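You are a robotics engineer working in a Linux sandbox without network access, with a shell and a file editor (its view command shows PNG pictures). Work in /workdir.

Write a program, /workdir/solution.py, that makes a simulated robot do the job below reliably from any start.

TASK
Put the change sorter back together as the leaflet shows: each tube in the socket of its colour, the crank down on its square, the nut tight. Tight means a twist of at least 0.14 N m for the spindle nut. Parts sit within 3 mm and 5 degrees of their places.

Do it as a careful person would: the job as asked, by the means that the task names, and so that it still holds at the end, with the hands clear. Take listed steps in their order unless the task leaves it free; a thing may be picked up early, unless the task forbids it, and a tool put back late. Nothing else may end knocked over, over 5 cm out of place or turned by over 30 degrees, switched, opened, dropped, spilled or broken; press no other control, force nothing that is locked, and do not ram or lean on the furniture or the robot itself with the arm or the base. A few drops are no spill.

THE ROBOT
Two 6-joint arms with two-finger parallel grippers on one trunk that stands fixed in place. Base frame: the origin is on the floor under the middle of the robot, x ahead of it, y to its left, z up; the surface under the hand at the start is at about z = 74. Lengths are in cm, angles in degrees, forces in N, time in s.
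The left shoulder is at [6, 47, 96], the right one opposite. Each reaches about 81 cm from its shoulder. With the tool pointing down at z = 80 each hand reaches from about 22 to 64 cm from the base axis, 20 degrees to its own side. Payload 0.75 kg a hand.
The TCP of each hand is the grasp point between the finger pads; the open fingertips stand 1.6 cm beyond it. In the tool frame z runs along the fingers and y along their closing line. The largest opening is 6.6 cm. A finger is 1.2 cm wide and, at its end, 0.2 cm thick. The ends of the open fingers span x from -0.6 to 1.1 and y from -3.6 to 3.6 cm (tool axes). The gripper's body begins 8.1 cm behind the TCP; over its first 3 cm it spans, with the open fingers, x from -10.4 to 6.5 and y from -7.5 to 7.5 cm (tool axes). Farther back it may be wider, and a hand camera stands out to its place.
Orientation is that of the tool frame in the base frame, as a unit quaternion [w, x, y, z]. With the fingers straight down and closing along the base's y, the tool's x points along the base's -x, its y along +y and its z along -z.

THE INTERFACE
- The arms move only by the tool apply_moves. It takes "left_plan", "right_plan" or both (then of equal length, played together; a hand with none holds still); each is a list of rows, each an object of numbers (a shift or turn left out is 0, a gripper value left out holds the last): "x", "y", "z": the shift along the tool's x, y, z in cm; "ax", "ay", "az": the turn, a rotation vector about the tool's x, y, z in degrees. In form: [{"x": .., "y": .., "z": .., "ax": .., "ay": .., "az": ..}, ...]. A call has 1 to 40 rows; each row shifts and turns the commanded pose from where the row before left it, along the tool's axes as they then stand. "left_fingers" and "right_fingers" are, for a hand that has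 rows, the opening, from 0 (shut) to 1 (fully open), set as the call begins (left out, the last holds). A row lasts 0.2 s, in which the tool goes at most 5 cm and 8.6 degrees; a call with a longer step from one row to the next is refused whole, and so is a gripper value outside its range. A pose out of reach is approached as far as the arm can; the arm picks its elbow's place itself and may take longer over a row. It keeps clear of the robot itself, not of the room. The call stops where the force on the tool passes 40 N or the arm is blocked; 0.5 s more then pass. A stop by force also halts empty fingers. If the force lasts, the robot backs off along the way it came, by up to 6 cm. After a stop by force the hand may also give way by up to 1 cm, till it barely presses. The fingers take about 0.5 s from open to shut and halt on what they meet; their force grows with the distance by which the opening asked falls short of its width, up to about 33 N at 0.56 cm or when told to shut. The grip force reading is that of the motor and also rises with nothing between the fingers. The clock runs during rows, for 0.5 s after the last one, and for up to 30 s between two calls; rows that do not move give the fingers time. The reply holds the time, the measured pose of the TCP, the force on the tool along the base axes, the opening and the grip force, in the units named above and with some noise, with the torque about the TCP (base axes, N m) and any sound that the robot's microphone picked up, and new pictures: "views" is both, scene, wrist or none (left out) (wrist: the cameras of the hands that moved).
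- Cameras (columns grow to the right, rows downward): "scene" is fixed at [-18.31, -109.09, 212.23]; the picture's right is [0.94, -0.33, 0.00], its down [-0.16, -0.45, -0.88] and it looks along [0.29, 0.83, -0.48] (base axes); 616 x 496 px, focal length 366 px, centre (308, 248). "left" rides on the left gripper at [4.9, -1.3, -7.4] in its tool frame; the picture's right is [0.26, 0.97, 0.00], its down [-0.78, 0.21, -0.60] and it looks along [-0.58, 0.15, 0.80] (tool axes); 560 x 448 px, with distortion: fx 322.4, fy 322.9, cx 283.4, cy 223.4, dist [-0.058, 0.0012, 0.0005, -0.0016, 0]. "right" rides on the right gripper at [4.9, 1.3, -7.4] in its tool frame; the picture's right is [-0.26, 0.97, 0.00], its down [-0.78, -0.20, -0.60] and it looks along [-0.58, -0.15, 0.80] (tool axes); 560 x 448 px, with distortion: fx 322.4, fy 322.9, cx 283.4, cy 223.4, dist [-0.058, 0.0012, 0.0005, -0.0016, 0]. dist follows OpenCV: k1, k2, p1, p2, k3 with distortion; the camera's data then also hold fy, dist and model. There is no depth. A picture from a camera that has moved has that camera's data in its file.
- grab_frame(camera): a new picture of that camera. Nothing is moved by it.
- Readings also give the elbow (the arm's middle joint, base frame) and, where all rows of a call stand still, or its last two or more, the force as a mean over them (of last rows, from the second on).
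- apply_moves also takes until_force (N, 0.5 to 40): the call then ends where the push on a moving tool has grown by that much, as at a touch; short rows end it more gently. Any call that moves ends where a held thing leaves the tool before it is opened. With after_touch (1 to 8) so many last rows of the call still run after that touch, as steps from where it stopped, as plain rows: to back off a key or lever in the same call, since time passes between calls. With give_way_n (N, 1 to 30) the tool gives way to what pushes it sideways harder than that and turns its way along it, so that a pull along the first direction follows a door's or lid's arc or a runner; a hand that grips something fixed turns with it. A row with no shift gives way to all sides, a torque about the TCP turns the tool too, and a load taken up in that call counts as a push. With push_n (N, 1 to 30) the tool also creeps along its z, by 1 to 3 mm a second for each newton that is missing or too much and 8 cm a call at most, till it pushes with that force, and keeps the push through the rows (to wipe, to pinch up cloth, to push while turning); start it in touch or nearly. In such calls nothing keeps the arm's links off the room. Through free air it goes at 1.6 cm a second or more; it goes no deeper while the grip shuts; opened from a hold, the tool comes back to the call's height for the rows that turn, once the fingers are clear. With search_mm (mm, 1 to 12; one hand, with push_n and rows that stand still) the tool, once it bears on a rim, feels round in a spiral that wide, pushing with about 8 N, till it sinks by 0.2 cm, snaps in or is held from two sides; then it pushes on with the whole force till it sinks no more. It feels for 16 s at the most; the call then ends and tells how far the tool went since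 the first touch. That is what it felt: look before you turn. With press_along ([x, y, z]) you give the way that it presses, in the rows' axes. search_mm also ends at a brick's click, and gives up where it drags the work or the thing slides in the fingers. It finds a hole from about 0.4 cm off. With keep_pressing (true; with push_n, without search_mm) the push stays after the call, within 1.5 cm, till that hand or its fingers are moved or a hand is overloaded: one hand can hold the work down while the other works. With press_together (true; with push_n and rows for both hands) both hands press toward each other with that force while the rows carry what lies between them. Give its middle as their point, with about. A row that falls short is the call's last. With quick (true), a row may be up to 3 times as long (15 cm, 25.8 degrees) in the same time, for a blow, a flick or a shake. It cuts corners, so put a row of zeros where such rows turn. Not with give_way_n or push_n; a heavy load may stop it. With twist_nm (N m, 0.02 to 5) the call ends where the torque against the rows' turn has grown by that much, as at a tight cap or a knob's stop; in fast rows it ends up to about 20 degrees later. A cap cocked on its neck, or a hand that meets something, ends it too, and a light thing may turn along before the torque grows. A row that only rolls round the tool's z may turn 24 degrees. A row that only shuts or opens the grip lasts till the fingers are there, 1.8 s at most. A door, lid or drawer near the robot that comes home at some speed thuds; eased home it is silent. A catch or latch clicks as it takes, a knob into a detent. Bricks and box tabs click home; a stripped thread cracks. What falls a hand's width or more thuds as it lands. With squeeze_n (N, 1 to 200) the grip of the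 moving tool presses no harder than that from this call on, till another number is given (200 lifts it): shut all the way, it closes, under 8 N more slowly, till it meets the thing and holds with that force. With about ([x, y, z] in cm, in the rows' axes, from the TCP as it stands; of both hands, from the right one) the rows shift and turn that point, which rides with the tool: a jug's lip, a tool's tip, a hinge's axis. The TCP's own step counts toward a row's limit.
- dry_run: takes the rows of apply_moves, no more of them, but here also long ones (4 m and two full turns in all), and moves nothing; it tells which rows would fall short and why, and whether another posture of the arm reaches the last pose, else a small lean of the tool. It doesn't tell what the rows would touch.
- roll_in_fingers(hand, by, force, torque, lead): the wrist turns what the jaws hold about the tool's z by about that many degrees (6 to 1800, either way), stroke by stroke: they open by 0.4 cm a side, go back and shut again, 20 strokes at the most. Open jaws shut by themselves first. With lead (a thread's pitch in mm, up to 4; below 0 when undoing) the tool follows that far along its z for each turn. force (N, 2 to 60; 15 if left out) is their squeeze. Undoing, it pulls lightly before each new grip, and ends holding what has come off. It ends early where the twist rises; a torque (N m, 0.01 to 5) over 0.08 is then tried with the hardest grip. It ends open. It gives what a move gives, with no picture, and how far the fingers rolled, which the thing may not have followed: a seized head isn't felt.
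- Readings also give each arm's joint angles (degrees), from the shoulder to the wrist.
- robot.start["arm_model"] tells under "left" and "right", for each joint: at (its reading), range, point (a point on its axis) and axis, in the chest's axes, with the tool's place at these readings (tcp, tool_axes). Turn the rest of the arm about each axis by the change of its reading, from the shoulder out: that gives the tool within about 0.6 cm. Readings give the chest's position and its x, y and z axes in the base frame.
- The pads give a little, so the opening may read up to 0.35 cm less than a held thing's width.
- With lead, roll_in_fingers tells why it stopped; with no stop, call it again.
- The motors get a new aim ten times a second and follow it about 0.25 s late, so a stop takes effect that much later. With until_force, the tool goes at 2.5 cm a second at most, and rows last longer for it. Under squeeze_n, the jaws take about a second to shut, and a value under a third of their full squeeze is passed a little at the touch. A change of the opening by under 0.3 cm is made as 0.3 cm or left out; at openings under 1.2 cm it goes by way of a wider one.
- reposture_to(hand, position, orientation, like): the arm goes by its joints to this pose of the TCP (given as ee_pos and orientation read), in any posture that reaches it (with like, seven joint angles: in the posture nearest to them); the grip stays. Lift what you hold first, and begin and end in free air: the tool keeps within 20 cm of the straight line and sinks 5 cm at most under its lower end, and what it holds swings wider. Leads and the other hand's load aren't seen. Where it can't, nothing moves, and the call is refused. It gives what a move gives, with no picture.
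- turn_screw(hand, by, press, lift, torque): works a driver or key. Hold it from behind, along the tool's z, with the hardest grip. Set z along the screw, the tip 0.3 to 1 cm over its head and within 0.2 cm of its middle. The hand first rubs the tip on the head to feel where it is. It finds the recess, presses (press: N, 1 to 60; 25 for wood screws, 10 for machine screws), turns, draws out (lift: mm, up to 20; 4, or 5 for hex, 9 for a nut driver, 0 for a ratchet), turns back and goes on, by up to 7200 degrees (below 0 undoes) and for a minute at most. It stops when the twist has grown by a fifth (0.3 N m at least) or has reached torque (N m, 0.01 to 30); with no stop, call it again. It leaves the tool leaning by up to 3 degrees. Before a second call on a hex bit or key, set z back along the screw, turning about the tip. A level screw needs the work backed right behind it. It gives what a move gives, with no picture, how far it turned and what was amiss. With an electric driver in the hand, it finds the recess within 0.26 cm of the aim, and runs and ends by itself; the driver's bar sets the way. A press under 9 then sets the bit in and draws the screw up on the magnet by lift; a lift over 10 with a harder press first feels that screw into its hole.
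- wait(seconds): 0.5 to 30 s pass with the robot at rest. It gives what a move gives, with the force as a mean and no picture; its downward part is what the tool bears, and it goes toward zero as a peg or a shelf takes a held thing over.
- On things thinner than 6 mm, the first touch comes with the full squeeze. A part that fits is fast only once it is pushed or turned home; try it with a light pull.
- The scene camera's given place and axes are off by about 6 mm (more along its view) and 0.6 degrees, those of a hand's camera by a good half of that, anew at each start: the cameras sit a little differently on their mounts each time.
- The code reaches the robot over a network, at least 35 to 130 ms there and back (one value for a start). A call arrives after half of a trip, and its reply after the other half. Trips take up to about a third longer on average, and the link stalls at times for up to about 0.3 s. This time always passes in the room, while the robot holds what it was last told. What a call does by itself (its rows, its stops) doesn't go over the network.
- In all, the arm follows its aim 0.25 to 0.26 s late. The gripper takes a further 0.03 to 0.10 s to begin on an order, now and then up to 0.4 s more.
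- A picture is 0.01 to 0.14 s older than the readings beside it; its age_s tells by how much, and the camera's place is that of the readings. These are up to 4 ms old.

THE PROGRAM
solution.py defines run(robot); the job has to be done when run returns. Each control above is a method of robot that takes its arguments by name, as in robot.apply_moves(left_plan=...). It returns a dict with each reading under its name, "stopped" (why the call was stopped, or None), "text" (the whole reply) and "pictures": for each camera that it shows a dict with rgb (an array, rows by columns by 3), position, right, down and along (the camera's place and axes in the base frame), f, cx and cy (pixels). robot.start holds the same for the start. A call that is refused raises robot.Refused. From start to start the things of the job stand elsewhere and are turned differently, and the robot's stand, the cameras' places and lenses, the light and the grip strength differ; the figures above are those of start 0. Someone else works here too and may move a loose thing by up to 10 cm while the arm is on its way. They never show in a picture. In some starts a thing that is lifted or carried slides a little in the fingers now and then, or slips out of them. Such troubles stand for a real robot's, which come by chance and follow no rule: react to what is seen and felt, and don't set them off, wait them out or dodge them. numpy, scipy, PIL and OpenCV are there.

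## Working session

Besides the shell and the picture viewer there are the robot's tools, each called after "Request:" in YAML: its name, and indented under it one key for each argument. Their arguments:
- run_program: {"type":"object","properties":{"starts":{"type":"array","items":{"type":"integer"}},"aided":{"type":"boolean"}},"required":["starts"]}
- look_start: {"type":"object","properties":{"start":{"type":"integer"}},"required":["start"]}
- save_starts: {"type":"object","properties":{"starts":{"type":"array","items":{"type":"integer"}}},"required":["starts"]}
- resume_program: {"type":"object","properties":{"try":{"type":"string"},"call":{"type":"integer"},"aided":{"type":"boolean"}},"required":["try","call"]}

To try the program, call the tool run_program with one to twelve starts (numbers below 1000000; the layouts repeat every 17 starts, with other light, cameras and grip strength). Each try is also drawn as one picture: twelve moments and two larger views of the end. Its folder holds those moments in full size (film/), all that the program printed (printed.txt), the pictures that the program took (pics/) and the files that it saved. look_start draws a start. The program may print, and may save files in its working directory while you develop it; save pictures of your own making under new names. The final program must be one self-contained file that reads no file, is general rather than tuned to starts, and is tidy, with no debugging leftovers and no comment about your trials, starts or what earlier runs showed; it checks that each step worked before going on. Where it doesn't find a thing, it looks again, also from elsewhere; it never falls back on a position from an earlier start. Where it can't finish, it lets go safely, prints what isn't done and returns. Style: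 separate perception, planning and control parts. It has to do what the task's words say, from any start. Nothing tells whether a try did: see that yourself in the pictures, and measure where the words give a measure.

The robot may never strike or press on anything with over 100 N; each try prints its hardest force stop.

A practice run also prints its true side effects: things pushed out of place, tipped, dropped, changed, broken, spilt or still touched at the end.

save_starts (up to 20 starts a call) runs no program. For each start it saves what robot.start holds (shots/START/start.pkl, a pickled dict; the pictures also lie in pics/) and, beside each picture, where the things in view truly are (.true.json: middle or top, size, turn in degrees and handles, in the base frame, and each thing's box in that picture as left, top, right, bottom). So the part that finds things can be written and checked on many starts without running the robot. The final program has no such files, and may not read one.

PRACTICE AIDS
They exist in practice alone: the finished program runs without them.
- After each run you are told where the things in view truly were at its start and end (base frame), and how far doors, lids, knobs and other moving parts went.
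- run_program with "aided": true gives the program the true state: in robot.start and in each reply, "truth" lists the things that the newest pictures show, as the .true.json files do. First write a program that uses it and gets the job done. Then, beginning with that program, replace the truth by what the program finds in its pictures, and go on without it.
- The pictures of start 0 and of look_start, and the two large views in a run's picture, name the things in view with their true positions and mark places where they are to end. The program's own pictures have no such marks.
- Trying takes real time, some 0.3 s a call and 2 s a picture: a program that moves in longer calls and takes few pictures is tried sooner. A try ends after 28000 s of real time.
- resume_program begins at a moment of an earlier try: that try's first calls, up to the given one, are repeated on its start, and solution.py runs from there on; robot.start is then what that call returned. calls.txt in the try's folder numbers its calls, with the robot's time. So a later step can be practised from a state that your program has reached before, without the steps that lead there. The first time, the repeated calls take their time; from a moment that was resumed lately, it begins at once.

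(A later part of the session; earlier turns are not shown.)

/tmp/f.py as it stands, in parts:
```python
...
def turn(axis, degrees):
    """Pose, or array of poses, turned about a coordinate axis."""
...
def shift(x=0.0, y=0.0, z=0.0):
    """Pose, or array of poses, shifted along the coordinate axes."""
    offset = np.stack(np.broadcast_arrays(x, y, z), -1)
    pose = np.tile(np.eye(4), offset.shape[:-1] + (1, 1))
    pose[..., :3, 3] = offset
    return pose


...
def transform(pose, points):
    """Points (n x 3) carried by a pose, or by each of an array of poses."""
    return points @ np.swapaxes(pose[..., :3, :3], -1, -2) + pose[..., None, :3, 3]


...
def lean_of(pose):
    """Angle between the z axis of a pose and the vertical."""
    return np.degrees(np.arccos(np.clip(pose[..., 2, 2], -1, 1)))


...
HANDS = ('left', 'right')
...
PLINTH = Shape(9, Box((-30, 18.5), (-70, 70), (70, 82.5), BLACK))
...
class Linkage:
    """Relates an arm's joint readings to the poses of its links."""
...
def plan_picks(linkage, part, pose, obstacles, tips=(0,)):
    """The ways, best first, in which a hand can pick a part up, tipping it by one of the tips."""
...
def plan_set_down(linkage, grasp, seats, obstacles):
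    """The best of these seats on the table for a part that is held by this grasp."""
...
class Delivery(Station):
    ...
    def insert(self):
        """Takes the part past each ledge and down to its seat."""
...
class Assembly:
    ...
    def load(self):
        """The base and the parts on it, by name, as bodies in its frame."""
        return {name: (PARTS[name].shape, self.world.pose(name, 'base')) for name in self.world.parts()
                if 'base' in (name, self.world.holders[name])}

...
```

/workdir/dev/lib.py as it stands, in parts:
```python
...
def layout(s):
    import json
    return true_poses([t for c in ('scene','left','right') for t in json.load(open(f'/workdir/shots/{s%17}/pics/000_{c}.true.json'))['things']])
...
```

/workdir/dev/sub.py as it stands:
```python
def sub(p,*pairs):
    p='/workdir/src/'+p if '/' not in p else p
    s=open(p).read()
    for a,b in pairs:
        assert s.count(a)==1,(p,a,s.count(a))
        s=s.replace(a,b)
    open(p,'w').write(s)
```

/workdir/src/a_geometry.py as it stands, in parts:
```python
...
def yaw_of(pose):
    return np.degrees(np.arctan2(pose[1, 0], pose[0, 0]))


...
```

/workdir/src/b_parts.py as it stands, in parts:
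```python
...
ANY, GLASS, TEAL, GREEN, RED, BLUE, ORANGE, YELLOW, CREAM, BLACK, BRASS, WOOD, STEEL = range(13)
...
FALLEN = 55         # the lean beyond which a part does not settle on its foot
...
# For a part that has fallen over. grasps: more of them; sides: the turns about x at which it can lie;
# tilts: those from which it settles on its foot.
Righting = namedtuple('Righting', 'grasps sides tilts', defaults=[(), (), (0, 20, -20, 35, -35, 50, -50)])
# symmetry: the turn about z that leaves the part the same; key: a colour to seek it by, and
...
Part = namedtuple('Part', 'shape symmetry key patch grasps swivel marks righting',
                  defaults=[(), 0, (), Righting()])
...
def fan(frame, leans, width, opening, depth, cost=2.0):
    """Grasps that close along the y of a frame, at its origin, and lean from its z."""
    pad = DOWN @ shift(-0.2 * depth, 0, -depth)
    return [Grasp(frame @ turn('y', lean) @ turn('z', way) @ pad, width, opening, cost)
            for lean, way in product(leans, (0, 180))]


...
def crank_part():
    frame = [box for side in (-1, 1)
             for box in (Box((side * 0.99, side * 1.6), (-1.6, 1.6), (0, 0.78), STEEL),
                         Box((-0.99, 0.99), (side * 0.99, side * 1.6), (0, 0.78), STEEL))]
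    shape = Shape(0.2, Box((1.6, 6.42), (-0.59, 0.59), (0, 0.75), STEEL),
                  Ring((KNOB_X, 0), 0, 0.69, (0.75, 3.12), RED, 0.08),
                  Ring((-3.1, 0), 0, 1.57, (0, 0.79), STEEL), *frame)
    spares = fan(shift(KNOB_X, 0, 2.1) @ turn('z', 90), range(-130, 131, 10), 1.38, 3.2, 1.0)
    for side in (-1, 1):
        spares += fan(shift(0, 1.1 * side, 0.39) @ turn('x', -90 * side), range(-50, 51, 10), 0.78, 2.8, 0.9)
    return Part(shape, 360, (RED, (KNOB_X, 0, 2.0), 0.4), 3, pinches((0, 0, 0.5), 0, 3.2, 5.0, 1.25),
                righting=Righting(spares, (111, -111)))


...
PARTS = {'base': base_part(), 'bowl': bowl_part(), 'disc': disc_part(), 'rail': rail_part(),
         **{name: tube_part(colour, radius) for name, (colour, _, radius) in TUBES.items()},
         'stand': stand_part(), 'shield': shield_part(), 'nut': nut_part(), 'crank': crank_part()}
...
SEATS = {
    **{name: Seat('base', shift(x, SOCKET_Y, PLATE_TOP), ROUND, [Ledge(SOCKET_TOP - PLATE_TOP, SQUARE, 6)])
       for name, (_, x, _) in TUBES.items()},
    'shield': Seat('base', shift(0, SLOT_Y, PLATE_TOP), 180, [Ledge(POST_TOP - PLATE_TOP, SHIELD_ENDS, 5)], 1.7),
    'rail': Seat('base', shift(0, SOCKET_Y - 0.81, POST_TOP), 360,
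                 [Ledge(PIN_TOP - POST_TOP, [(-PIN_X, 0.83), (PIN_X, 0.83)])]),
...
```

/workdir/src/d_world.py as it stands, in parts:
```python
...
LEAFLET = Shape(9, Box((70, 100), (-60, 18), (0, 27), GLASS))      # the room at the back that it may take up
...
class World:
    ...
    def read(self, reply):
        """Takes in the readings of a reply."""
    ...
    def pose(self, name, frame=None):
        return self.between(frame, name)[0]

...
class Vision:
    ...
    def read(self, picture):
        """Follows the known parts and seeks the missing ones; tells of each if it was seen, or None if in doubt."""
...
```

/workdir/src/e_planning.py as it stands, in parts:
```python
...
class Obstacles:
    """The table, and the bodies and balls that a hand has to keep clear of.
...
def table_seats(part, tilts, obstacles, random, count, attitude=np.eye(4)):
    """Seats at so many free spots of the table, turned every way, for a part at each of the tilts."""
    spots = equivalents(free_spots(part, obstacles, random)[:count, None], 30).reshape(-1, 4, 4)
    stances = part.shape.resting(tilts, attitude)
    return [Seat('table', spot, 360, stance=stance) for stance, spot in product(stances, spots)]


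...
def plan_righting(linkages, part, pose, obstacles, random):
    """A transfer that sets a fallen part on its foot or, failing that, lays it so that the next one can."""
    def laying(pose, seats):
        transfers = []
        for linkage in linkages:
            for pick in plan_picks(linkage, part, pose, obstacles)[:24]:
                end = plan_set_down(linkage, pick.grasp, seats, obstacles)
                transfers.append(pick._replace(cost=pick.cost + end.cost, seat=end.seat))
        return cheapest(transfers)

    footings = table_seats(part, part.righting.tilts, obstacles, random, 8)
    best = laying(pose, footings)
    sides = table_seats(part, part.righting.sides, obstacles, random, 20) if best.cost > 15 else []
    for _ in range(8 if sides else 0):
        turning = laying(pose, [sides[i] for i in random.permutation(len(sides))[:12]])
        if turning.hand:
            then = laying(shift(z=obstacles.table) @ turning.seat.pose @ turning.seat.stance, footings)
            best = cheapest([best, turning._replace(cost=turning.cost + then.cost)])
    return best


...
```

```bash
cd /workdir; tail -42 runs/050_start109/log.txt | cut -c1-220; echo; tail -42 runs/050_start113/log.txt | cut -c1-220; grep -n "found shield" runs/*/log.txt | cut -c1-200; cat src/h_delivery.py
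```

```text
676 1784 stroke True
677 1784 strokes True 0.45 []
681 1799 stroke True
687 1816 stroke True
692 1831 stroke True
693 1832 strokes True 0.35 []
698 1848 stroke True
704 1864 stroke True
709 1880 stroke True
710 1880 strokes True 0.26 []
715 1896 stroke True
720 1912 stroke True
725 1927 stroke True
726 1928 strokes True 0.17 []
730 1943 stroke True
734 1958 stroke True
735 1959 strokes True 0.11 []
739 1971 stroke True
745 1985 stroke True
750 1998 stroke True
756 2011 stroke True
761 2024 stroke True
762 2024 strokes True 0.02 []
767 2038 stroke False
770 2042 missed nut 3.19
778 2059 stroke True
783 2071 stroke True
787 2083 stroke True
788 2084 strokes False 0.04 []
795 2092 twists [0.1  0.06 0.06 0.09 0.07 0.04 0.03] 0.00
798 2098 centre -0.01
802 2103 twists [-0.03  0.14  0.19  0.25] 0.06
805 2108 strokes False 0.03 [0.25]
806 2110 centre -0.01
807 2112 twists [0.25] 0.06
810 2116 strokes False 0.02 [0.25 0.25]
811 2118 CHECKPOINT done nut
811 2118 crank turned -19.38
811 2118 station crank base left 0.95 0.00
819 2136 crank 18.00 14.90
821 2139 crank 13.50 10.03
831 2166 UNDONE ['shield', 'rail']

668 1697 stroke True
672 1709 stroke True
677 1722 stroke True
681 1734 stroke True
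682 1734 strokes True 0.34 []
686 1747 stroke True
691 1760 stroke True
695 1772 stroke True
700 1785 stroke True
704 1797 stroke True
705 1798 strokes True 0.24 []
709 1810 stroke True
715 1825 stroke True
719 1837 stroke True
724 1850 stroke True
728 1862 stroke True
729 1863 strokes True 0.14 []
733 1874 stroke True
738 1887 stroke True
742 1898 stroke True
747 1911 stroke True
751 1922 stroke True
752 1923 strokes True 0.05 []
756 1934 stroke True
761 1947 stroke True
765 1958 stroke True
770 1970 stroke True
774 1981 stroke True
775 1982 strokes False 0.05 []
782 1991 twists [0.   0.09 0.03 0.05 0.02 0.03 0.06] 0.00
785 1997 centre 0.01
792 2005 twists [0.22 0.22 0.11 0.21 0.11 0.12 0.14] 0.03
795 2010 strokes False 0.05 [0.22]
796 2012 centre 0.02
797 2014 twists [0.3] 0.03
800 2017 strokes False 0.04 [0.22 0.3 ]
802 2020 centre 0.03
803 2021 twists [0.41] 0.03
806 2025 strokes False 0.04 [0.22 0.3  0.41]
807 2028 CHECKPOINT done nut
807 2028 crank turned 0.55
815 2050 UNDONE ['shield']
runs/036_start102/log.txt:71:225  574 found shield table [47.23 15.81 -0.26] z [0.99 0.1  0.06] yaw 95.50 1.72
runs/036_start105/log.txt:83:260  680 found shield table [60.44 35.36  2.98] z [-0.9  -0.27 -0.35] yaw -73.83 2.26
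runs/036_start106/log.txt:62:190  450 found shield table [57.99 29.52  0.29] z [0.05 0.03 1.  ] yaw -58.78 1.73
runs/037_start319/log.txt:51:149  387 found shield stand [57.06 30.69  0.36] z [-0.05  0.01  1.  ] yaw 78.28 1.37
runs/041_start341/log.txt:61:185  467 found shield table [71.15 20.57  2.62] z [ 0.9   0.25 -0.34] yaw 105.68 1.37
runs/050_start107/log.txt:49:132  338 found shield stand [46.69 19.55  0.33] z [ 0.04 -0.01  1.  ] yaw 70.91 1.99
runs/050_start109/log.txt:72:197  470 found shield table [58.74 29.14  1.1 ] z [-0.85 -0.52 -0.14] yaw -58.55 1.91
runs/050_start110/log.txt:50:131  315 found shield table [47.23  4.96  0.62] z [-0.88  0.47  0.09] yaw -117.64 2.77
runs/050_start111/log.txt:50:208  560 found shield stand [55.2  27.74  0.15] z [-0.05  0.    1.  ] yaw 90.06 1.27
runs/050_start112/log.txt:79:220  603 found shield table [48.52  9.19  1.99] z [-0.27  0.29  0.92] yaw 78.75 2.11
runs/050_start113/log.txt:78:222  540 found shield table [69.65 27.35  0.58] z [-0.99 -0.15 -0.05] yaw -81.63 1.76
runs/050_start115/log.txt:56:148  400 found shield stand [57.42 30.36  0.31] z [-0.12  0.03  0.99] yaw -102.13 1.95
runs/066_start440/log.txt:47:130  306 found shield stand [60.53 33.62  0.3 ] z [-0.07 -0.01  1.  ] yaw 99.90 1.52
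runs/068_start433/log.txt:14:168  556 found shield table [46.03 14.23  1.22] z [-0.4  -0.92 -0.01] yaw -23.41 2.30


# =============================================================================
# Control: setting a part into its seat
# =============================================================================

def grasp_on(world, name):
    """The grasp by which a part is now held."""
    hand = world.holders[name]
    return Grasp(world.pose(hand, name), world.openings[hand], FULL_OPENING, 0)


class Station:
    """A hand at work on a part over its seat, with the other camera watching. Heights count from the seat."""

    def __init__(self, bench, name, seat, grasps):
        """Chooses the best of each hand's grasps, and of the seat's equal places."""
        self.bench, self.world, self.name, self.seat = bench, bench.world, name, seat
        choices = []
        for hand, options in grasps.items():
            costs, spans = seat_costs(self.world.linkages[hand], options, self.world.pose(seat.host), seat,
                                      bench.obstacles(without=[name]), leeway=0.3)
            choices += [(costs[i, j], hand, options[i], spans[i, j], j) for i, j in enumerate(costs.argmin(1))]
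        self.cost, self.hand, self.grasp, self.span, index = min(choices, key=lambda choice: choice[0] + choice[2].cost)
        self.place = equivalents(seat.pose, seat.turns)[index]
        self.arm, self.linkage = bench.arms[self.hand], self.world.linkages[self.hand]
        self.cameras = (self.hand,) if seat.host == 'table' else HANDS
        note('station', name, seat.host, self.hand, self.cost, self.span)

    def frame(self):
        return self.world.pose(self.seat.host) @ self.place

    def grip(self):
        """The pose of the tool in the part's frame."""
        return self.grasp.pose

    def tool_at(self, height, aside=np.eye(4)):
        """The pose of the tool that holds the part at this height, and so far from over its place."""
        return self.frame() @ shift(z=height) @ aside @ self.seat.stance @ self.grip()

    def offset(self):
        """The part's pose, seen from its place."""
        return inverse(self.frame()) @ self.world.pose(self.name) @ inverse(self.seat.stance)

    def height(self):
        return self.offset()[2, 3]

    def ahead(self):
        """Postures that the arm is going to take."""
        low = self.tool_at(self.seat.slide, turn('z', -np.arange(0, self.span + 1, 15)))
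        return self.linkage.solve(np.array([self.tool_at(rise_over(self.seat)), *low, *(low @ shift(z=-APPROACH))]))

    def watch(self):
        """Brings the other camera to where it sees the seat and the part, most of all its outer ends."""
        if self.seat.host == 'table':
            return
        own, base = PARTS[self.name].shape.samples, self.bench.points_on('base', 90)
        radii = np.linalg.norm(own[:, :2], axis=1)
        own = own[self.bench.random.choice(len(own), 50, p=radii ** 8 / (radii ** 8).sum())]
        own = transform(self.frame() @ shift(z=self.seat.ledges[-1].height + 0.5), own)
        nearness = 1 / (3 + np.linalg.norm(base - self.frame()[:3, 3], axis=1)) ** 2
        weights = np.r_[np.full(len(own), 1 / len(own)), nearness / nearness.sum()]
        self.bench.view(OTHER_HAND[self.hand], np.vstack([own, base]), weights, SIDE_VIEW,
                        self.world.pose(self.hand + ' camera')[:3, 3], ahead=self.ahead())

    def look(self, slide):
        """Looks at the part and the base, which a slide of that length may have nudged."""
        self.world.loosen('base', on_table(slide / 3, slide))
        self.bench.look(*self.cameras)
        if self.bench.vision.misses['base'] >= 2:
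            raise Trouble('the base is not where it was')


class Delivery(Station):
    """Takes a held part to a seat and sets it in."""

    # The way past a ledge: the share of its lead (or draw), the height over it, the share of its tilt, the press in N.
    LANDING = [(1, 0.2, 1, 0), (1, 0, 1, 0), (0.3, -0.05, 1, 0.4), (-0.3, -0.1, 1, 0.7), (-0.7, -0.1, 1, 0.7),
               (-1, -0.1, 1, 0.7), (-1, -0.15, 1, 0.8), (-0.5, -0.2, 0.5, 0.8), (0, -0.3, 0, 0.8)]
    TRIES = 8

    def __init__(self, bench, name, seat):
        super().__init__(bench, name, seat, {bench.world.holders[name]: [grasp_on(bench.world, name)]})

    def grip(self):
        return self.world.pose(self.hand, self.name)

    def is_past(self, ledge):
        corners = transform(self.offset(), np.pad(ledge.corners, [(0, 0), (0, 1)]))
        return corners[:, 2].max() < ledge.height - 0.25

    def look(self, slide):
        """Looks at the part, which may have slid that far in the fingers."""
        self.world.loosen(self.name, self.world.play(self.name, slide, slide / 4))
        super().look(slide)
        if gap(self.grasp.pose, self.grip())[1] > 25:
            raise Trouble(f'the {self.name} has swung in the fingers')

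    def pressing(self, tool, force):
        """Joint angles at which the tool presses the part down with this force."""
        joints = self.bench.reach(self.hand, tool)
        return joints + force * self.linkage.bend(joints, self.world.pose(self.name)[:3, 3])

    def approach(self):
        """Carries the part over its seat and brings the other camera to watch."""
        bench, hover = self.bench, rise_over(self.seat)
        stops = self.linkage.solve(np.array([self.tool_at(hover + rise) for rise in np.arange(HOVER, 11)]))
        room = bench.obstacles(without=[self.name]).arm_clearance(self.linkage, stops, bench.carried(self.hand))
        bench.make_way(self.hand, self.ahead())
        best = (np.minimum(room, OPEN_ROOM + 0.3) - 9 * (joint_margin(stops) < 0)).argmax()
        if not bench.travel(self.hand, stops[best]):
            raise Trouble(f'no way to the seat of the {self.name}')
        self.watch()
        self.look(0.1)
        bench.glide(self.hand, self.tool_at(hover))
        self.look(0.03)

    def lower(self, height):
        """Lets the part down along its guides, a stretch at a time."""
        while self.height() > height + 2.4:
            before = self.height()
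            self.bench.glide(self.hand, self.tool_at(max(before - 2.4, height + 1.0)), 0.5, learn=False)
            self.look(0.08)
            note('lower', self.name, pose_twist(self.offset()))
            if self.height() > before - 0.3:
                raise Trouble(f'the {self.name} jams')

    def land(self, ledge):
        """Feels the part past a ledge: its low edge goes in first and is drawn against its side."""
        bench, turns = self.bench, self.seat.turns
        ways = turn('z', np.arange(turns / 2, 360, turns))[:, :3, 0]
        outward = ways[(ways @ inverse(self.frame())[:3] @ np.r_[SHOULDER[self.hand], 1]).argmin()] * (ledge.tilt != 0)
        for attempt in range(self.TRIES):
            stray = twist_pose(bench.random.normal(size=6) * min(attempt, 4) * [0.035, 0.035, 0, 0, 0, 0.006])

            def tool(share, rise, tilt):
                lead = share * (ledge.lead if share > 0 else ledge.draw)
                swing = lead / ledge.lead * ledge.swing * (-1) ** attempt
                turning = tilt * ledge.tilt * np.cross(outward, [0, 0, 1]) + [0, 0, swing]
                aside = twist_pose(np.r_[lead * outward, np.radians(turning)])
                return self.tool_at(ledge.height + rise, stray @ aside)

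            bench.settle(self.hand, tool(1, 0.5, 1), 0.15, self.world.pose(self.name, self.hand)[:3, 3], 2)
            note('aimed', self.name, pose_twist(self.offset()))
            self.arm.follow([self.pressing(tool(*row[:3]), row[3]) for row in self.LANDING], learn=False)
            self.look(0.08)
            note('landed', self.name, attempt, pose_twist(self.offset()), self.height() - ledge.height, self.is_past(ledge))
            if self.is_past(ledge):
                return
            self.rise_to(ledge.height + 0.8)
            self.look(0.05)
        raise Trouble(f'the {self.name} does not go in')

    def insert(self):
        """Takes the part past each ledge and down to its seat."""
        for ledge in self.seat.ledges:
            if not self.is_past(ledge):
                self.lower(ledge.height)
                self.land(ledge)
        self.lower(self.seat.slide)
        home = self.tool_at(min(self.seat.slide, self.height()))
        self.arm.follow([*self.bench.line_to(self.hand, home, 0.5), self.pressing(home, 0.6)], learn=False)
        note('home', self.name, pose_twist(self.offset()))
        if self.seat.thread:
            self.start_thread()

    def start_thread(self):
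        """Gives the nut a first stroke, pressing it down, and tries with a light pull whether it has caught."""
        self.arm.shut(8)
        turns = turn('z', -np.linspace(0, self.span, int(self.span / 4)))
        self.arm.follow([self.pressing(tool, 1.5) for tool in self.tool_at(0, turns)], learn=False)
        sunk = self.height() < -0.35
        self.bench.glide(self.hand, self.tool_at(0.8, turns[-1]), 0.4, learn=False)
        self.look(0.15)
        note('pulled', pose_twist(self.offset()), sunk)
        if self.is_past(self.seat.ledges[0]):
            return self.bench.glide(self.hand, self.tool_at(self.height(), turns[-1]), learn=False)
        if sunk:        # the nut slides over the thread only when it is upside down
            self.rise_to(rise_over(self.seat))
            over = about(PARTS[self.name].shape.centre, turn('x', 180))
            self.world.put(self.name, self.hand, self.world.pose(self.name, self.hand) @ over, covariance(0.1, 2))
        raise Trouble('the thread has not caught')

    def release(self):
        """Lets go of the part and draws the hand back."""
        self.place = self.place @ turn('z', yaw_of(self.offset()))
        self.arm.set_fingers(release_opening(self.arm.opening) + 0.2)
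        self.expect(max(self.height(), 0))
        self.bench.back_off(self.hand)

    def expect(self, drop=0.0):
        """Takes it that the part has gone into its place from this height."""
        if self.seat.host == 'table':
            tilt = lean_of(self.seat.stance)
            pose = self.place @ self.seat.stance if tilt > FALLEN else self.place
            self.world.put(self.name, 'table', pose, on_table(0.3 + min(tilt / 50, 1), 3 + min(tilt / 5, 10), pose))
        else:
            self.world.put(self.name, self.seat.host, self.place,
                           covariance((0.05, 0.05, 0.12 + drop / 3), (0.8, 0.8, 2)))
        self.bench.vision.misses[self.name] = 0

    def rise_to(self, height):
        rise = max(height - self.height(), 0.5)
        self.bench.glide(self.hand, shift(z=rise) @ self.world.pose(self.hand), 0.6, learn=False)
```

```bash
cd /workdir; python3 - <<'E'
exec(open('/workdir/dev/lib.py').read())
for s in range(17):
    L=layout(s)
    print(s,' '.join('%s(%.0f,%.0f,%.0f)'%(n[:4],*L[n][:2,3],yaw_of(L[n])) for n in ('base','stand','rail','bowl','disc','crank','nut') if n in L))
E
sed -n 95,223p src/a_geometry.py; ls dev/e2[2-7].py; cat dev/e22.py
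```

```text
0 base(37,13,97) stan(57,43,-85) rail(39,41,-86) bowl(57,-4,-29) disc(47,-20,18) cran(34,-29,143) nut(38,-10,-20)
1 base(54,-0,-6) stan(69,21,-74) rail(36,16,-180) bowl(53,-23,-163) disc(52,-45,21) cran(31,-17,-24) nut(41,-15,109)
2 base(40,-5,-173) stan(53,23,-108) rail(40,32,92) bowl(50,-25,-86) disc(34,-40,-114) cran(26,-22,-13) nut(58,-40,-163)
3 base(52,6,-96) stan(59,30,-99) rail(47,34,89) bowl(49,-19,-143) disc(55,-35,17) cran(31,15,111) nut(36,-23,-17)
4 base(46,1,-173) stan(59,29,-61) rail(44,26,80) bowl(52,-23,-51) disc(46,-44,15) cran(32,-25,-116) nut(57,-41,-107)
5 base(47,-5,-90) stan(46,19,-110) rail(36,17,-83) bowl(57,-27,56) disc(59,-46,177) cran(31,-22,55) nut(42,-31,-11)
6 base(57,0,-90) stan(62,25,-102) rail(46,24,-47) bowl(57,-21,-86) disc(48,-40,-18) cran(43,-30,169) nut(39,-5,161)
7 base(46,2,-86) stan(62,27,-64) rail(42,25,-94) bowl(41,-21,121) disc(60,-34,85) cran(36,-36,-76) nut(29,-6,80)
8 base(57,-4,-112) stan(68,18,-95) rail(37,2,-72) bowl(59,-38,150) disc(38,-36,-169) cran(35,-18,97) nut(40,-26,-167)
9 base(49,2,-45) stan(55,28,-90) rail(43,25,126) bowl(53,-21,-103) disc(52,-46,33) cran(40,-24,-86) nut(50,-32,-156)
10 base(50,-0,-86) stan(54,21,-84) rail(45,22,84) bowl(53,-21,-76) disc(56,-36,-63) cran(40,-38,79) nut(33,-12,-180)
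11 base(54,3,-105) stan(72,24,-110) rail(50,25,-93) bowl(52,-24,-8) disc(58,-43,4) cran(36,-14,17) nut(48,-36,126)
12 base(55,12,-112) stan(66,37,-115) rail(46,40,-115) bowl(51,-15,-81) disc(50,-30,-46) cran(39,-13,101) nut(45,-4,-94)
13 base(45,5,-84) stan(57,30,-103) rail(47,32,-98) bowl(52,-20,89) disc(37,-37,68) cran(31,17,102) nut(41,-15,87)
14 base(55,-3,-95) stan(63,18,-97) rail(46,25,-69) bowl(47,-24,-38) disc(60,-41,-95) cran(43,-42,-43) nut(38,-7,-63)
15 base(51,4,-86) stan(61,33,-80) rail(44,30,-87) bowl(60,-15,75) disc(40,-15,-26) cran(30,4,-89) nut(38,-36,-60)
16 base(52,4,173) stan(51,35,-108) rail(40,38,-83) bowl(55,-14,-102) disc(61,-36,93) cran(36,-20,-51) nut(48,-30,129)

Box = namedtuple('Box', 'x y z colour bevel', defaults=[0.03])
Ring = namedtuple('Ring', 'centre inner outer z colour bevel', defaults=[0.03])
Hole = namedtuple('Hole', 'centre radius z')
Outline = namedtuple('Outline', 'points tangents outward rim colours probes')


class Shape:
    """A rigid body made of boxes and upright rings, sampled along its edges."""

    def __init__(self, step, *pieces):
        self.step = step
        self.edges, self.walls, self.boxes, self.rings = [], [], [], []
        for piece in pieces:
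            {Box: self._add_box, Ring: self._add_ring, Hole: self._add_hole}[type(piece)](*piece)
        self.edges = np.vstack(self.edges)
        self.walls = np.vstack(self.walls or [np.zeros((0, 5))])
        self.boxes = np.reshape(self.boxes, (-1, 8))
        self.rings = np.reshape(self.rings, (-1, 7))
        points = self.edges[:, :3]
        self.low, self.high = points.min(0), points.max(0)
        self.centre, self.radius = (self.low + self.high) / 2, np.linalg.norm(self.high - self.low) / 2
        self.samples = points[np.unique(np.round(points / 1.3), axis=0, return_index=True)[1]]

    def _stations(self, low, high):
        count = max(1, round((high - low) / self.step))
        return low + (np.arange(count) + 0.5) / count * (high - low)

    def _add_edge(self, points, tangent, first_normal, second_normal, bevel, colour):
        vectors = np.broadcast_arrays(points, tangent, first_normal, second_normal)
        self.edges.append(np.hstack([*vectors, np.tile([bevel, colour], (len(points), 1))]))

    def _add_box(self, x, y, z, colour, bevel):
        limits, axes = np.sort([x, y, z], axis=1).astype(float), np.eye(3)
        self.boxes.append([*limits[:, 0], *limits[:, 1], bevel, colour])
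        for along, i, j in product(range(3), (0, 1), (0, 1)):
            u, v = (along + 1) % 3, (along + 2) % 3
            low, high = limits[along]
            if high - low >= 0.35:
                points = (self._stations(low + bevel, high - bevel)[:, None] * axes[along]
                          + limits[u, i] * axes[u] + limits[v, j] * axes[v])
                self._add_edge(points, axes[along], (2 * i - 1) * axes[u], (2 * j - 1) * axes[v],
                               bevel, colour)

    def _add_circle(self, centre, radius, z, up, outward, bevel, colour):
        count = max(14, round(2 * np.pi * radius / self.step))
        radial = turn('z', np.arange(count) * 360 / count)[:, :3, 0]
        self._add_edge(np.r_[centre, z] + radius * radial, np.cross([0, 0, 1], radial),
                       [0, 0, up], outward * radial, bevel, colour)

    def _add_ring(self, centre, inner, outer, z, colour, bevel):
        self.rings.append([*centre, *z, inner, outer, bevel])
        for level, up in zip(z, (-1, 1)):
            self._add_circle(centre, outer, level, up, 1, bevel, colour)
            if inner > 0:
                self._add_circle(centre, inner, level, up, -1, 0, ANY)
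        levels = self._stations(z[0] + bevel, z[1] - bevel)
        self.walls.append([[*centre, level, outer, colour] for level in levels])

    def _add_hole(self, centre, radius, z):
        self._add_circle(centre, radius, z, 1, -1, 0, ANY)

    def outline(self, eye):
        """Edge points that face the eye; rim marks those on a silhouette."""
        points, tangents, first, second, bevel, colours = np.split(self.edges, [3, 6, 9, 12, 13], 1)
        sight = unit(eye - points)
        faces = np.stack([(first * sight).sum(1) > 0, (second * sight).sum(1) > 0])
        rim, facing = faces[0] != faces[1], faces.any(0)
        middle = unit(first + second)
        outward = unit(np.cross(tangents, sight))
        outward *= np.sign((outward * middle).sum(1, keepdims=True))
        points = points + bevel * (np.where(rim[:, None], outward, middle) - first - second)
        probes = points + (0.04 + 0.3 * bevel) * middle
        groups = [[column[facing] for column in (points, tangents, outward, rim, colours[:, 0], probes)]]

        offset = eye[:2] - self.walls[:, :2]
        ratio = self.walls[:, 3] / np.maximum(np.linalg.norm(offset, axis=1), 1e-6)
        walls, offset, ratio = self.walls[ratio < 0.83], offset[ratio < 0.83], ratio[ratio < 0.83]
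        for side in (-1, 1):
            angle = np.arctan2(offset[:, 1], offset[:, 0]) + side * np.arccos(ratio)
            outward = np.c_[np.cos(angle), np.sin(angle), 0 * angle]
            points = walls[:, :3] + walls[:, 3:4] * outward
            groups.append([points, np.tile([0, 0, 1.0], (len(walls), 1)), outward,
                           np.ones(len(walls), bool), walls[:, 4], points + 0.04 * outward])
        return Outline(*map(np.concatenate, zip(*groups)))

    def hides(self, points, eye):
        """Which of the points this body hides from the eye."""
        ray = eye - points
        ray[np.abs(ray) < 1e-9] = 1e-9
        hidden = np.zeros(len(points), bool)
        for box in self.boxes[self.boxes[:, 7] != GLASS]:
            inset = 0.3 * box[6]
            low, high = (box[:3] + inset - points) / ray, (box[3:6] - inset - points) / ray
            hidden |= (np.maximum(np.minimum(low, high).max(1), 0)
                       < np.minimum(np.maximum(low, high).min(1), 1))
        a = (ray[:, :2] ** 2).sum(1)
        for x, y, bottom, top, inner, outer, bevel in self.rings:
            offset = points[:, :2] - [x, y]
            b, c = (offset * ray[:, :2]).sum(1), (offset ** 2).sum(1)
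            root = np.sqrt(np.maximum(b * b - a * (c - outer ** 2), 0))
            low = (bottom + 0.3 * bevel - points[:, 2]) / ray[:, 2]
            high = (top - 0.3 * bevel - points[:, 2]) / ray[:, 2]
            enter = np.maximum(np.maximum(np.minimum(low, high), (-b - root) / a), 0)
            leave = np.minimum(np.minimum(np.maximum(low, high), (-b + root) / a), 1)
            widest = np.maximum(a * enter ** 2 + 2 * b * enter, a * leave ** 2 + 2 * b * leave) + c
            hidden |= (enter < leave) & (widest > inner ** 2)
        return hidden

    def resting(self, angles, attitude):
        """Poses of the body, over the origin of a floor, rolled from this attitude about x by each of the angles."""
        poses = about((0, 0, self.centre[2]), attitude @ turn('x', np.array(angles, float)))
        return shift(z=-transform(poses, self.edges[:, :3])[..., 2].min(-1)) @ poses

    def distance(self, points):
        """Signed distance from each point to the body."""
        def outside(excess):
            return np.linalg.norm(np.maximum(excess, 0), axis=1) + np.minimum(excess.max(1), 0)

        nearest = np.full(len(points), np.inf)
        for box in self.boxes:
            nearest = np.minimum(nearest, outside(np.maximum(box[:3] - points, points - box[3:6])))
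        for x, y, bottom, top, inner, outer, _ in self.rings:
            radial = np.hypot(points[:, 0] - x, points[:, 1] - y)
            excess = np.c_[np.maximum(radial - outer, inner - radial if inner else -outer),
                           np.maximum(bottom - points[:, 2], points[:, 2] - top)]
            nearest = np.minimum(nearest, outside(excess))
        return nearest

dev/e22.py
dev/e23.py
dev/e24.py
dev/e25.py
dev/e26.py
dev/e27.py
# dev: full job with made-up drops for start numbers 100..299; goes on after a tube, shield or rail fails
import re as _re
_S=int(_re.search(r'start(\d+)',_os.getcwd()).group(1))
_rng=np.random.default_rng(_S);_drops={};_skip=set()
if 100<=_S<300:
    for _n in SEATS:
        if _rng.random()<(0.35 if 'tube' in _n else 0.65):
            _u=_rng.random();_drops[_n]=5 if _u<.3 else 7+int(_rng.integers(4,12)) if _u<.9 else 7+int(_rng.integers(12,25))
_send0=Arm._send
def _send(self,rows,**o):
    held=_G['job'].bench.held(self.hand) if 'job' in _G else []
    if held and held[0] in _drops and len(rows)>3:
        name=held[0];d=_drops[name]
        if d>=len(rows): _drops[name]-=len(rows)
        else:
            del _drops[name]
            _send0(self,rows[:max(d,1)],**o)
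            self.note(self.robot.apply_moves(**{self.hand+'_plan':[{}],self.hand+'_fingers':min((self.opening+1.0)/6.6,1)}))
            self.take_over();self.shut();note('DROP',name,_G['job'].world.pose(name)[:3,3],self.opening)
            raise Trouble('made-up drop')
    _send0(self,rows,**o)
Arm._send=_send
_missing0=Workbench.missing
Workbench.missing=lambda s:[n for n in _missing0(s) if n not in _skip]
_fit0=Assembly.fit
def _fit(self,name):
    try: _fit0(self,name)
    except Defeat as e:
        note('DEFEAT',name,e)
        if not (100<=_S<300) or name in('bowl','disc','crank','nut'): raise
        _skip.add(name);self.bench.vision.searches.pop(name,None);self.bench.vision.last_poses.pop(name,None)
Assembly.fit=_fit
RESUME={332:('038_start332',307,['nut'],[])}
def run(robot):
    try:
        if robot.start['clock']>5:
            r,n,todo,lost=RESUME[_S];_drops.clear()
            j=begin(robot,(r,n));j.bench.vision.searches={}
            for a in j.bench.arms.values(): a.take_over()
            j.recover()
            try:
                for n in todo: j.fit(n);checkpoint('done '+n)
                j.bench.vision.fitted['crank']=j.bench.vision.fitted['crank']@turn('z',30);j.centre_crank()
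            except (Trouble,Defeat) as e: note('TROUBLE',e)
            j.withdraw()
        else:
            j=begin(robot);note('drops',_drops);note('UNDONE',j.run())
    except Exception: note(_tb.format_exc())
```

```bash
cd /workdir; cp -r src src_old15
python3 - <<'E'
import sys;sys.path.insert(0,'/workdir/dev')
from sub import sub
sub('b_parts.py',
("""# tilts: those from which it settles on its foot.
Righting = namedtuple('Righting', 'grasps sides tilts', defaults=[(), (), (0, 20, -20, 35, -35, 50, -50)])""",
"""# tilts: those from which it settles on its foot; pitches: the turns about y from which it does so too.
Righting = namedtuple('Righting', 'grasps sides tilts pitches', defaults=[(), (), (0, 20, -20, 35, -35, 50, -50), ()])"""),
("""0.78, 2.8, 0.9)
    return Part(shape, 360, (RED""","""0.78, 2.8, 0.9)
    spares += fan(shift(z=0.39), range(105, 151, 5), 3.2, 5.0, 1.0)
    return Part(shape, 360, (RED"""),
("righting=Righting(spares, (111, -111)))","righting=Righting(spares, (111, -111), pitches=(-45, -54, -65)))"))
sub('e_planning.py',
("""    footings = table_seats(part, part.righting.tilts, obstacles, random, 8)
""","""    footings = table_seats(part, part.righting.tilts, obstacles, random, 8)
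    for pitch in part.righting.pitches:
        footings += table_seats(part, [0], obstacles, random, 8, turn('y', pitch))
"""))
E
cat > dev/t462.py <<'E'
exec(open('/workdir/dev/lib.py').read())
L=layout(3);rng=np.random.default_rng(0)
base=L['base'];bodies=[(PARTS['base'].shape,base),(PARTS['stand'].shape,L['stand']),(PARTS['nut'].shape,L['nut']),(LEAFLET,shift(z=74)),(PLINTH,np.eye(4))]
for n in list(SEATS)[:8]: bodies.append((PARTS[n].shape,base@SEATS[n].pose))
ob=Obstacles(74,bodies,None,26);links=[Linkage(h) for h in HANDS];P=PARTS['crank'];anyw=P._replace(grasps=[*P.grasps,*P.righting.grasps])
def over(x,y,yaw):
    T=turn('z',yaw)@turn('y',-13)@turn('x',180);T=shift(x,y,74-transform(T,P.shape.edges[:,:3])[:,2].min())@T;return T
for x,y,yaw in [(29.9,13.5,95),(29.9,13.5,-85),(31,15,0),(31,15,180),(35,-10,40),(35,-10,220),(42,-30,0),(42,-30,90),(42,-30,180),(42,-30,270),(52,-20,130),(36,5,60)]:
    t=time.time();tr=plan_righting(links,anyw,over(x,y,yaw),ob,rng)
    print(x,y,yaw,'%.1f'%tr.cost,tr.hand,tr.hand and ('lean %.0f'%(180-lean_of(tr.grasp.pose)),'stance %.0f'%lean_of(tr.seat.stance),tr.seat.pose[:2,3],tr.grasp.width),'%.1fs'%(time.time()-t))
E
python3 dev/t462.py
```

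```text
29.9 13.5 95 8.2 left ('lean 125', 'stance 54', array([31., 22.]), 3.2) 0.2s
29.9 13.5 -85 7.2 right ('lean 125', 'stance 54', array([ 39., -34.]), 3.2) 0.4s
31 15 0 inf None None 0.4s
31 15 180 inf None None 0.4s
35 -10 40 15.4 right ('lean 130', 'stance 111', array([ 35., -38.]), 1.38) 4.8s
35 -10 220 10.3 right ('lean 140', 'stance 65', array([ 49., -38.]), 3.2) 0.1s
42 -30 0 7.8 right ('lean 125', 'stance 54', array([ 47., -34.]), 3.2) 0.3s
42 -30 90 7.0 right ('lean 110', 'stance 54', array([ 37., -40.]), 3.2) 0.3s
42 -30 180 8.9 right ('lean 135', 'stance 65', array([ 47., -26.]), 3.2) 0.2s
42 -30 270 7.0 right ('lean 110', 'stance 54', array([ 29., -34.]), 3.2) 0.3s
52 -20 130 7.4 right ('lean 120', 'stance 54', array([ 51., -36.]), 3.2) 0.3s
36 5 60 17.6 left ('lean 130', 'stance 111', array([29., 30.]), 1.38) 2.4s
```

```bash
cd /workdir; python3 - <<'E'
import sys;sys.path.insert(0,'/workdir/dev')
from sub import sub
sub('b_parts.py',
("range(105, 151, 5), 3.2, 5.0, 1.0)","range(105, 196, 10), 3.2, 5.0, 1.0)"),
("righting=Righting(spares, (111, -111), pitches=(-45, -54, -65)))","righting=Righting(spares, (111, -111, 180), pitches=(-45, -54)))"))
E
python3 dev/t462.py; sed -n '/^class Lens/,/^class /p' src/d_perception.py | head -70
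```

```text
29.9 13.5 95 8.2 left ('lean 125', 'stance 54', array([31., 22.]), 3.2) 0.2s
29.9 13.5 -85 7.3 right ('lean 125', 'stance 54', array([ 41., -38.]), 3.2) 0.2s
31 15 0 inf None None 1.5s
31 15 180 inf None None 1.3s
35 -10 40 15.4 right ('lean 130', 'stance 111', array([ 43., -16.]), 1.38) 5.6s
35 -10 220 15.9 right ('lean 130', 'stance 111', array([ 37., -34.]), 1.38) 4.9s
42 -30 0 7.9 right ('lean 125', 'stance 54', array([ 51., -40.]), 3.2) 0.1s
42 -30 90 7.0 right ('lean 125', 'stance 54', array([ 39., -42.]), 3.2) 0.1s
42 -30 180 15.4 right ('lean 130', 'stance 111', array([ 49., -22.]), 1.38) 4.5s
42 -30 270 7.2 right ('lean 125', 'stance 54', array([ 37., -38.]), 3.2) 0.1s
52 -20 130 7.3 right ('lean 125', 'stance 54', array([ 47., -40.]), 3.2) 0.1s
36 5 60 17.5 left ('lean 130', 'stance 111', array([43., 30.]), 1.38) 2.6s
class Lens:
    """Projection of a hand camera."""

    def __init__(self, data):
        self.focal = np.array([data['f'], data.get('fy', data['f'])])
        self.centre = np.array([data['cx'], data['cy']])
        self.distortion = np.array(data.get('dist', np.zeros(5)), float)
        self.size = np.array(data['rgb'].shape[1::-1])

    def project(self, points):
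        x, y = np.moveaxis(points[..., :2] / np.maximum(points[..., 2:], 0.3), -1, 0)
        k1, k2, p1, p2, k3 = self.distortion
        r = np.minimum(x * x + y * y, 2.5)
        gain = 1 + r * (k1 + r * (k2 + r * k3))
        bent = np.stack([x * gain + 2 * p1 * x * y + p2 * (r + 2 * x * x),
                         y * gain + 2 * p2 * x * y + p1 * (r + 2 * y * y)], -1)
        return bent * self.focal + self.centre

    def rays(self, pixels):
        if not len(pixels):
            return np.zeros((0, 3))
        matrix = np.r_[np.c_[np.diag(self.focal), self.centre], [[0, 0, 1]]]
        flat = cv2.undistortPoints(np.reshape(pixels, (-1, 1, 2)).astype(float), matrix, self.distortion)
        return np.c_[flat[:, 0], np.ones(len(flat))]

    def sees(self, points, cover, border=4):
        """Which of the points, in the camera's axes, are in the picture and before its cover."""
        pixels = self.project(points)
        inside = (points[..., 2] > 2) & ((pixels > border) & (pixels < self.size - 1 - border)).all(-1)
        columns, rows = np.moveaxis(np.where(inside[..., None], pixels, 0).astype(int), -1, 0)
        return inside & (points[..., 2] < cover[rows, columns])

    def cover(self, hands, margin, balls=(), held=()):
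        """Depth of the robot at each pixel, from its hands (pose, opening), balls (centre, radius) and held points."""
        patches = [held] if len(held) else []
        for tool, opening in hands:
            for finger in transform(tool, finger_corners(opening, np.linspace(1.62, -7.3, 15))):
                patches += list(np.concatenate([finger[1:], finger[:-1]], 1))
        circle = turn('z', np.arange(0, 360, 30))[:, :2, 0]
        for centre, radius in balls:
            across = unit(np.cross(centre, [0, 1, 0]))
            patches.append(centre + radius * circle @ [across, np.cross(unit(centre), across)])
        patches = [points for points in patches if unit(points)[:, 2].max() > 0.55]
        depth = np.full(self.size[::-1], np.inf, np.float32)
        for points in sorted(patches, key=lambda points: -points[:, 2].mean()):
            cv2.fillConvexPoly(depth, cv2.convexHull(self.project(points).astype(np.int32)),
                               points[:, 2].mean())
        return cv2.erode(depth, np.ones((2 * margin + 1,) * 2, np.uint8))


def sample(image, pixels):
    return cv2.remap(image, pixels.astype(np.float32), None, cv2.INTER_LINEAR,
                     borderMode=cv2.BORDER_REPLICATE)


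def slopes(image):
    return [cv2.Sobel(image, cv2.CV_32F, *order, scale=1 / 8) for order in ((1, 0), (0, 1))]


def edge_worth(slope, level):
    """How surely, from 0 to 1, a slope of colour at this brightness is an edge."""
    contrast = (slope / (0.02 + 0.05 * level)) ** 2
    return contrast / (contrast + 2)


class Picture:
```

```bash
cd /workdir; cat >> dev/t462.py <<'E'
T=over(31,15,0)
for l in links:
    ps=plan_picks(l,anyw,T,ob);print(l.hand,[(round(p.cost,1),round(180-lean_of(p.grasp.pose)),p.grasp.width) for p in ps])
    seats=table_seats(P,[180],ob,rng,20)
    for p in ps[:5]: print(plan_set_down(l,p.grasp,seats,ob).cost)
E
python3 dev/t462.py | tail -12
```

```text
42 -30 90 7.0 right ('lean 125', 'stance 54', array([ 39., -42.]), 3.2) 0.2s
42 -30 180 15.4 right ('lean 130', 'stance 111', array([ 49., -22.]), 1.38) 5.4s
42 -30 270 7.2 right ('lean 125', 'stance 54', array([ 37., -38.]), 3.2) 0.2s
52 -20 130 7.3 right ('lean 125', 'stance 54', array([ 47., -40.]), 3.2) 0.2s
36 5 60 17.5 left ('lean 130', 'stance 111', array([43., 30.]), 1.38) 2.9s
left [(np.float64(2.2), 165, 3.2), (np.float64(2.2), 165, 3.2), (np.float64(2.2), 155, 3.2), (np.float64(2.2), 175, 3.2), (np.float64(2.2), 175, 3.2), (np.float64(2.3), 145, 3.2), (np.float64(2.3), 175, 3.2), (np.float64(2.4), 165, 3.2)]
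12.322942468360042
12.340773784864528
12.416262467581193
12.307668530691119
12.311797073357642
right []
```

```bash
cd /workdir; python3 - <<'E'
import sys;sys.path.insert(0,'/workdir/dev')
from sub import sub
sub('b_parts.py',("pitches=(-45, -54)))","pitches=(-54, -65)))"))
sub('h_delivery.py',("pose = self.place @ self.seat.stance if tilt > FALLEN else self.place","pose = self.place @ self.seat.stance if tilt > 80 else self.place"))
E
python3 dev/t462.py | head -12
grep -n "" runs/071_start462/calls.txt | sed -n 395,440p | head -5; python3 - <<'E'
import glob,os,json
for r in ('071_start461','071_start462'):
    fs=sorted(glob.glob(f'/workdir/runs/{r}/pics/*.json'));print(r,[os.path.basename(f)[:-5] for f in fs][-75:])
print(json.load(open(fs[-1])))
E
cat runs/071_start461/calls.txt | sed -n 95,140p | tr '\n' ';'; grep -n "shield\|DROP" runs/050_start109/log.txt | head -20 | cut -c1-200;  grep -n "shield\|DROP" runs/050_start110/log.txt | head -20| cut -c1-200; grep -n "shield\|DROP" runs/036_start102/log.txt | head -20| cut -c1-200
```

```text
29.9 13.5 95 8.2 left ('lean 135', 'stance 65', array([31., 22.]), 3.2) 0.2s
29.9 13.5 -85 7.2 right ('lean 125', 'stance 54', array([ 39., -42.]), 3.2) 0.2s
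31 15 0 22.2 left ('lean 165', 'stance 180', array([31., 24.]), 3.2) 1.5s
31 15 180 22.2 left ('lean 175', 'stance 180', array([45., 32.]), 3.2) 1.4s
35 -10 40 15.4 right ('lean 130', 'stance 111', array([ 43., -16.]), 1.38) 5.9s
35 -10 220 15.9 right ('lean 130', 'stance 111', array([ 37., -34.]), 1.38) 5.8s
42 -30 0 7.8 right ('lean 125', 'stance 54', array([ 49., -42.]), 3.2) 0.2s
42 -30 90 7.3 right ('lean 125', 'stance 54', array([ 45., -26.]), 3.2) 0.2s
42 -30 180 8.5 right ('lean 135', 'stance 65', array([ 41., -42.]), 3.2) 0.2s
42 -30 270 7.5 right ('lean 115', 'stance 65', array([ 37., -40.]), 3.2) 0.2s
52 -20 130 7.2 right ('lean 125', 'stance 54', array([ 41., -38.]), 3.2) 0.2s
36 5 60 17.4 left ('lean 130', 'stance 111', array([33., 36.]), 1.38) 4.1s
395:395 958.8 s apply_moves
396:396 967.4 s apply_moves
397:397 968.1 s apply_moves
398:398 973.3 s apply_moves
399:399 974.0 s apply_moves
071_start461 ['000_scene', '003_left', '003_right', '007_left', '011_left', '013_left', '018_right', '021_right', '023_right', '027_left', '029_left', '037_left', '041_left', '041_right', '043_left', '043_right', '048_left', '048_right', '053_left', '053_right', '056_left', '058_left', '064_left', '068_left', '068_right', '071_left', '071_right', '075_left', '075_right', '080_left', '080_right', '083_left', '085_left', '091_left', '096_left', '096_right', '098_left', '098_right', '103_left', '103_right', '107_left', '107_right', '110_left', '112_left', '117_left', '122_left', '122_right', '125_left', '125_right', '129_left', '129_right', '134_left', '134_right', '136_left', '138_left', '145_left', '157_left', '160_left', '162_left', '166_left', '169_left', '173_left', '178_left', '182_left', '187_left', '191_left', '196_left', '200_left', '205_left', '209_left', '214_left', '218_left',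 '222_left', '227_left', '231_left']
071_start462 ['349_left', '354_left', '356_left', '359_left', '361_left', '363_left', '365_left', '370_left', '372_left', '374_left', '377_left', '379_left', '381_left', '386_left', '388_left', '391_left', '393_left', '395_left', '397_left', '402_left', '404_left', '406_left', '409_left', '412_left', '414_left', '416_left', '418_left', '423_left', '425_left', '428_left', '430_left', '432_left', '434_left', '439_left', '441_left', '443_left', '445_left', '448_left', '450_left', '455_left', '457_left', '459_left', '461_left', '463_left', '465_left', '471_left', '473_left', '475_left', '477_left', '479_left', '481_left', '486_left', '488_left', '490_left', '493_left', '495_left', '497_left', '502_left', '504_left', '506_left', '508_left', '510_left', '512_left', '518_left', '520_left', '522_left', '524_left', '526_left', '528_left', '533_left', '535_left', '537_left', '540_left', '542_left', '544_left']
{'position': [27.6, 11.01, 96.97], 'right': [0.5533, 0.8321, 0.038], 'down': [0.8215, -0.5527, 0.1404], 'along': [0.1378, -0.0465, -0.9894], 'f': 322.4, 'cx': 283.4, 'cy': 223.4, 'fy': 322.9, 'dist': [-0.058, 0.0012, 0.0005, -0.0016, 0], 'model': 'radial', 'age_s': 0.037}
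95 241.0 s apply_moves;96 251.0 s apply_moves;97 252.3 s apply_moves;98 253.1 s apply_moves;99 256.2 s apply_moves;100 256.9 s apply_moves;101 259.1 s apply_moves;102 260.2 s apply_moves;103 263.0 s apply_moves;104 263.8 s apply_moves;105 266.2 s apply_moves;106 267.5 s apply_moves;107 269.9 s apply_moves;108 270.6 s apply_moves;109 276.0 s apply_moves;110 276.7 s apply_moves;111 279.1 s apply_moves;112 279.8 s apply_moves;113 281.8 s apply_moves;114 283.0 s apply_moves;115 284.6 s apply_moves;116 285.9 s apply_moves;117 287.9 s apply_moves;118 288.6 s apply_moves;119 292.3 s apply_moves;120 293.0 s reposture_to;121 293.8 s apply_moves;122 295.1 s apply_moves;123 297.5 s apply_moves;124 298.3 s apply_moves;125 299.4 s apply_moves;126 301.8 s apply_moves;127 306.2 s apply_moves;128 312.3 s apply_moves;129 313.1 s apply_moves;130 320.9 s apply_moves;131 321.7 s apply_moves;132 336.1 s apply_moves;133 336.9 s apply_moves;134 350.5 s apply_moves;135 356.4 s apply_moves;136 357.1 s apply_moves;137 377.8 s apply_moves;138 378.5 s apply_moves;139 379.9 s apply_moves;140 380.6 s apply_moves;1:  0    0 drops {'penny tube': 11, 'shield': 12, 'rail': 25, 'bowl': 18, 'disc': 18, 'nut': 17}
38:104  256 DROP penny tube [45.07 18.05 84.44] 0.00
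66:172  402 pick shield left 2.23 lean 20 tip 0 base
67:180  418 grip shield 0.31 0.40 [0.01 -0.00 -0.04 | -0.0 -0.1 0.0]
68:182  421 station shield base left 1.16 0.00
69:186  428 DROP shield [60.39 27.78 86.53] 0.00
71:187  429 lose shield
72:197  470 found shield table [58.74 29.14  1.1 ] z [-0.85 -0.52 -0.14] yaw -58.55 1.91
88:257  678 DEFEAT shield the shield could not be fitted
89:257  678 CHECKPOINT done shield
93:270  702 DROP rail [37.89  4.78 90.12] 0.00
101:371  978 DROP bowl [ 42.15 -17.24  85.89] 0.00
129:445 1139 DROP disc [ 58.37 -19.14  88.78] 0.00
157:519 1337 DROP nut [30.19 -5.47 83.6 ] 0.00
249:831 2166 UNDONE ['shield', 'rail']
1:  0    0 drops {'shield': 18, 'bowl': 11, 'disc': 5, 'crank': 14, 'nut': 14}
44:104  237 pick shield left 23.29 lean 50 tip -30 base
45:113  255 grip shield 0.32 0.40 [-0.16 -0.00 0.03 | 0.0 -0.1 0.0]
46:115  258 station shield base left 7.61 0.00
47:120  271 DROP shield [50.03  4.64 91.53] 0.00
49:121  272 lose shield
50:131  315 found shield table [47.23  4.96  0.62] z [-0.88  0.47  0.09] yaw -117.64 2.77
51:131  315 pick shield right 19.46 lean 30 tip -48 base
52:135  351 trouble the shield has been moved
54:141  375 pick shield right 19.47 lean 30 tip -48 base
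55:152  401 grip shield 0.00 0.40 [-1.04 -0.00 0.66 | 0.0 -1.1 -0.0]
56:152  401 trouble the fingers missed the shield
57:154  402 pick shield right 19.46 lean 30 tip -48 base
58:156  411 trouble the shield has been moved
59:158  412 pick shield left 26.84 lean 35 tip 48 base
60:169  450 grip shield 0.34 0.40 [0.23 0.00 0.50 | -0.0 0.1 0.0]
61:173  458 pick shield right 0 lean 35 tip 0 base
62:180  471 grip shield 0.29 0.40 [0.03 0.00 -0.05 | 0.0 0.2 0.0]
63:183  475 station shield base right 4.42 0.00
64:188  489 CHECKPOINT hover shield
1:  0    0 drops {'quarter tube': 12, 'dime tube': 17, 'shield': 19, 'rail': 12, 'disc': 28, 'nut': 18}
6: 30   74 DROP quarter tube [63.02 26.4  83.39] 0.00
28:105  291 DROP dime tube [42.92 48.07 82.06] 0.00
65:200  510 pick shield left 1.40 lean 0 tip 0 base
66:208  534 grip shield 0.30 0.40 [-0.07 -0.00 -0.02 | 0.0 -0.0 -0.0]
67:210  537 station shield base left 0.95 0.00
68:214  544 DROP shield [45.62 15.65 86.99] 0.00
70:215  545 lose shield
71:225  574 found shield table [47.23 15.81 -0.26] z [0.99 0.1  0.06] yaw 95.50 1.72
72:225  574 DEFEAT shield no grasp for the shield
73:225  574 CHECKPOINT done shield
77:239  612 DROP rail [38.98 41.39 85.36] 0.00
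106:314  788 DROP disc [ 33.44   9.62 101.72] 0.00
110:407 1376 UNDONE ['shield', 'disc', 'crank', 'nut']
```

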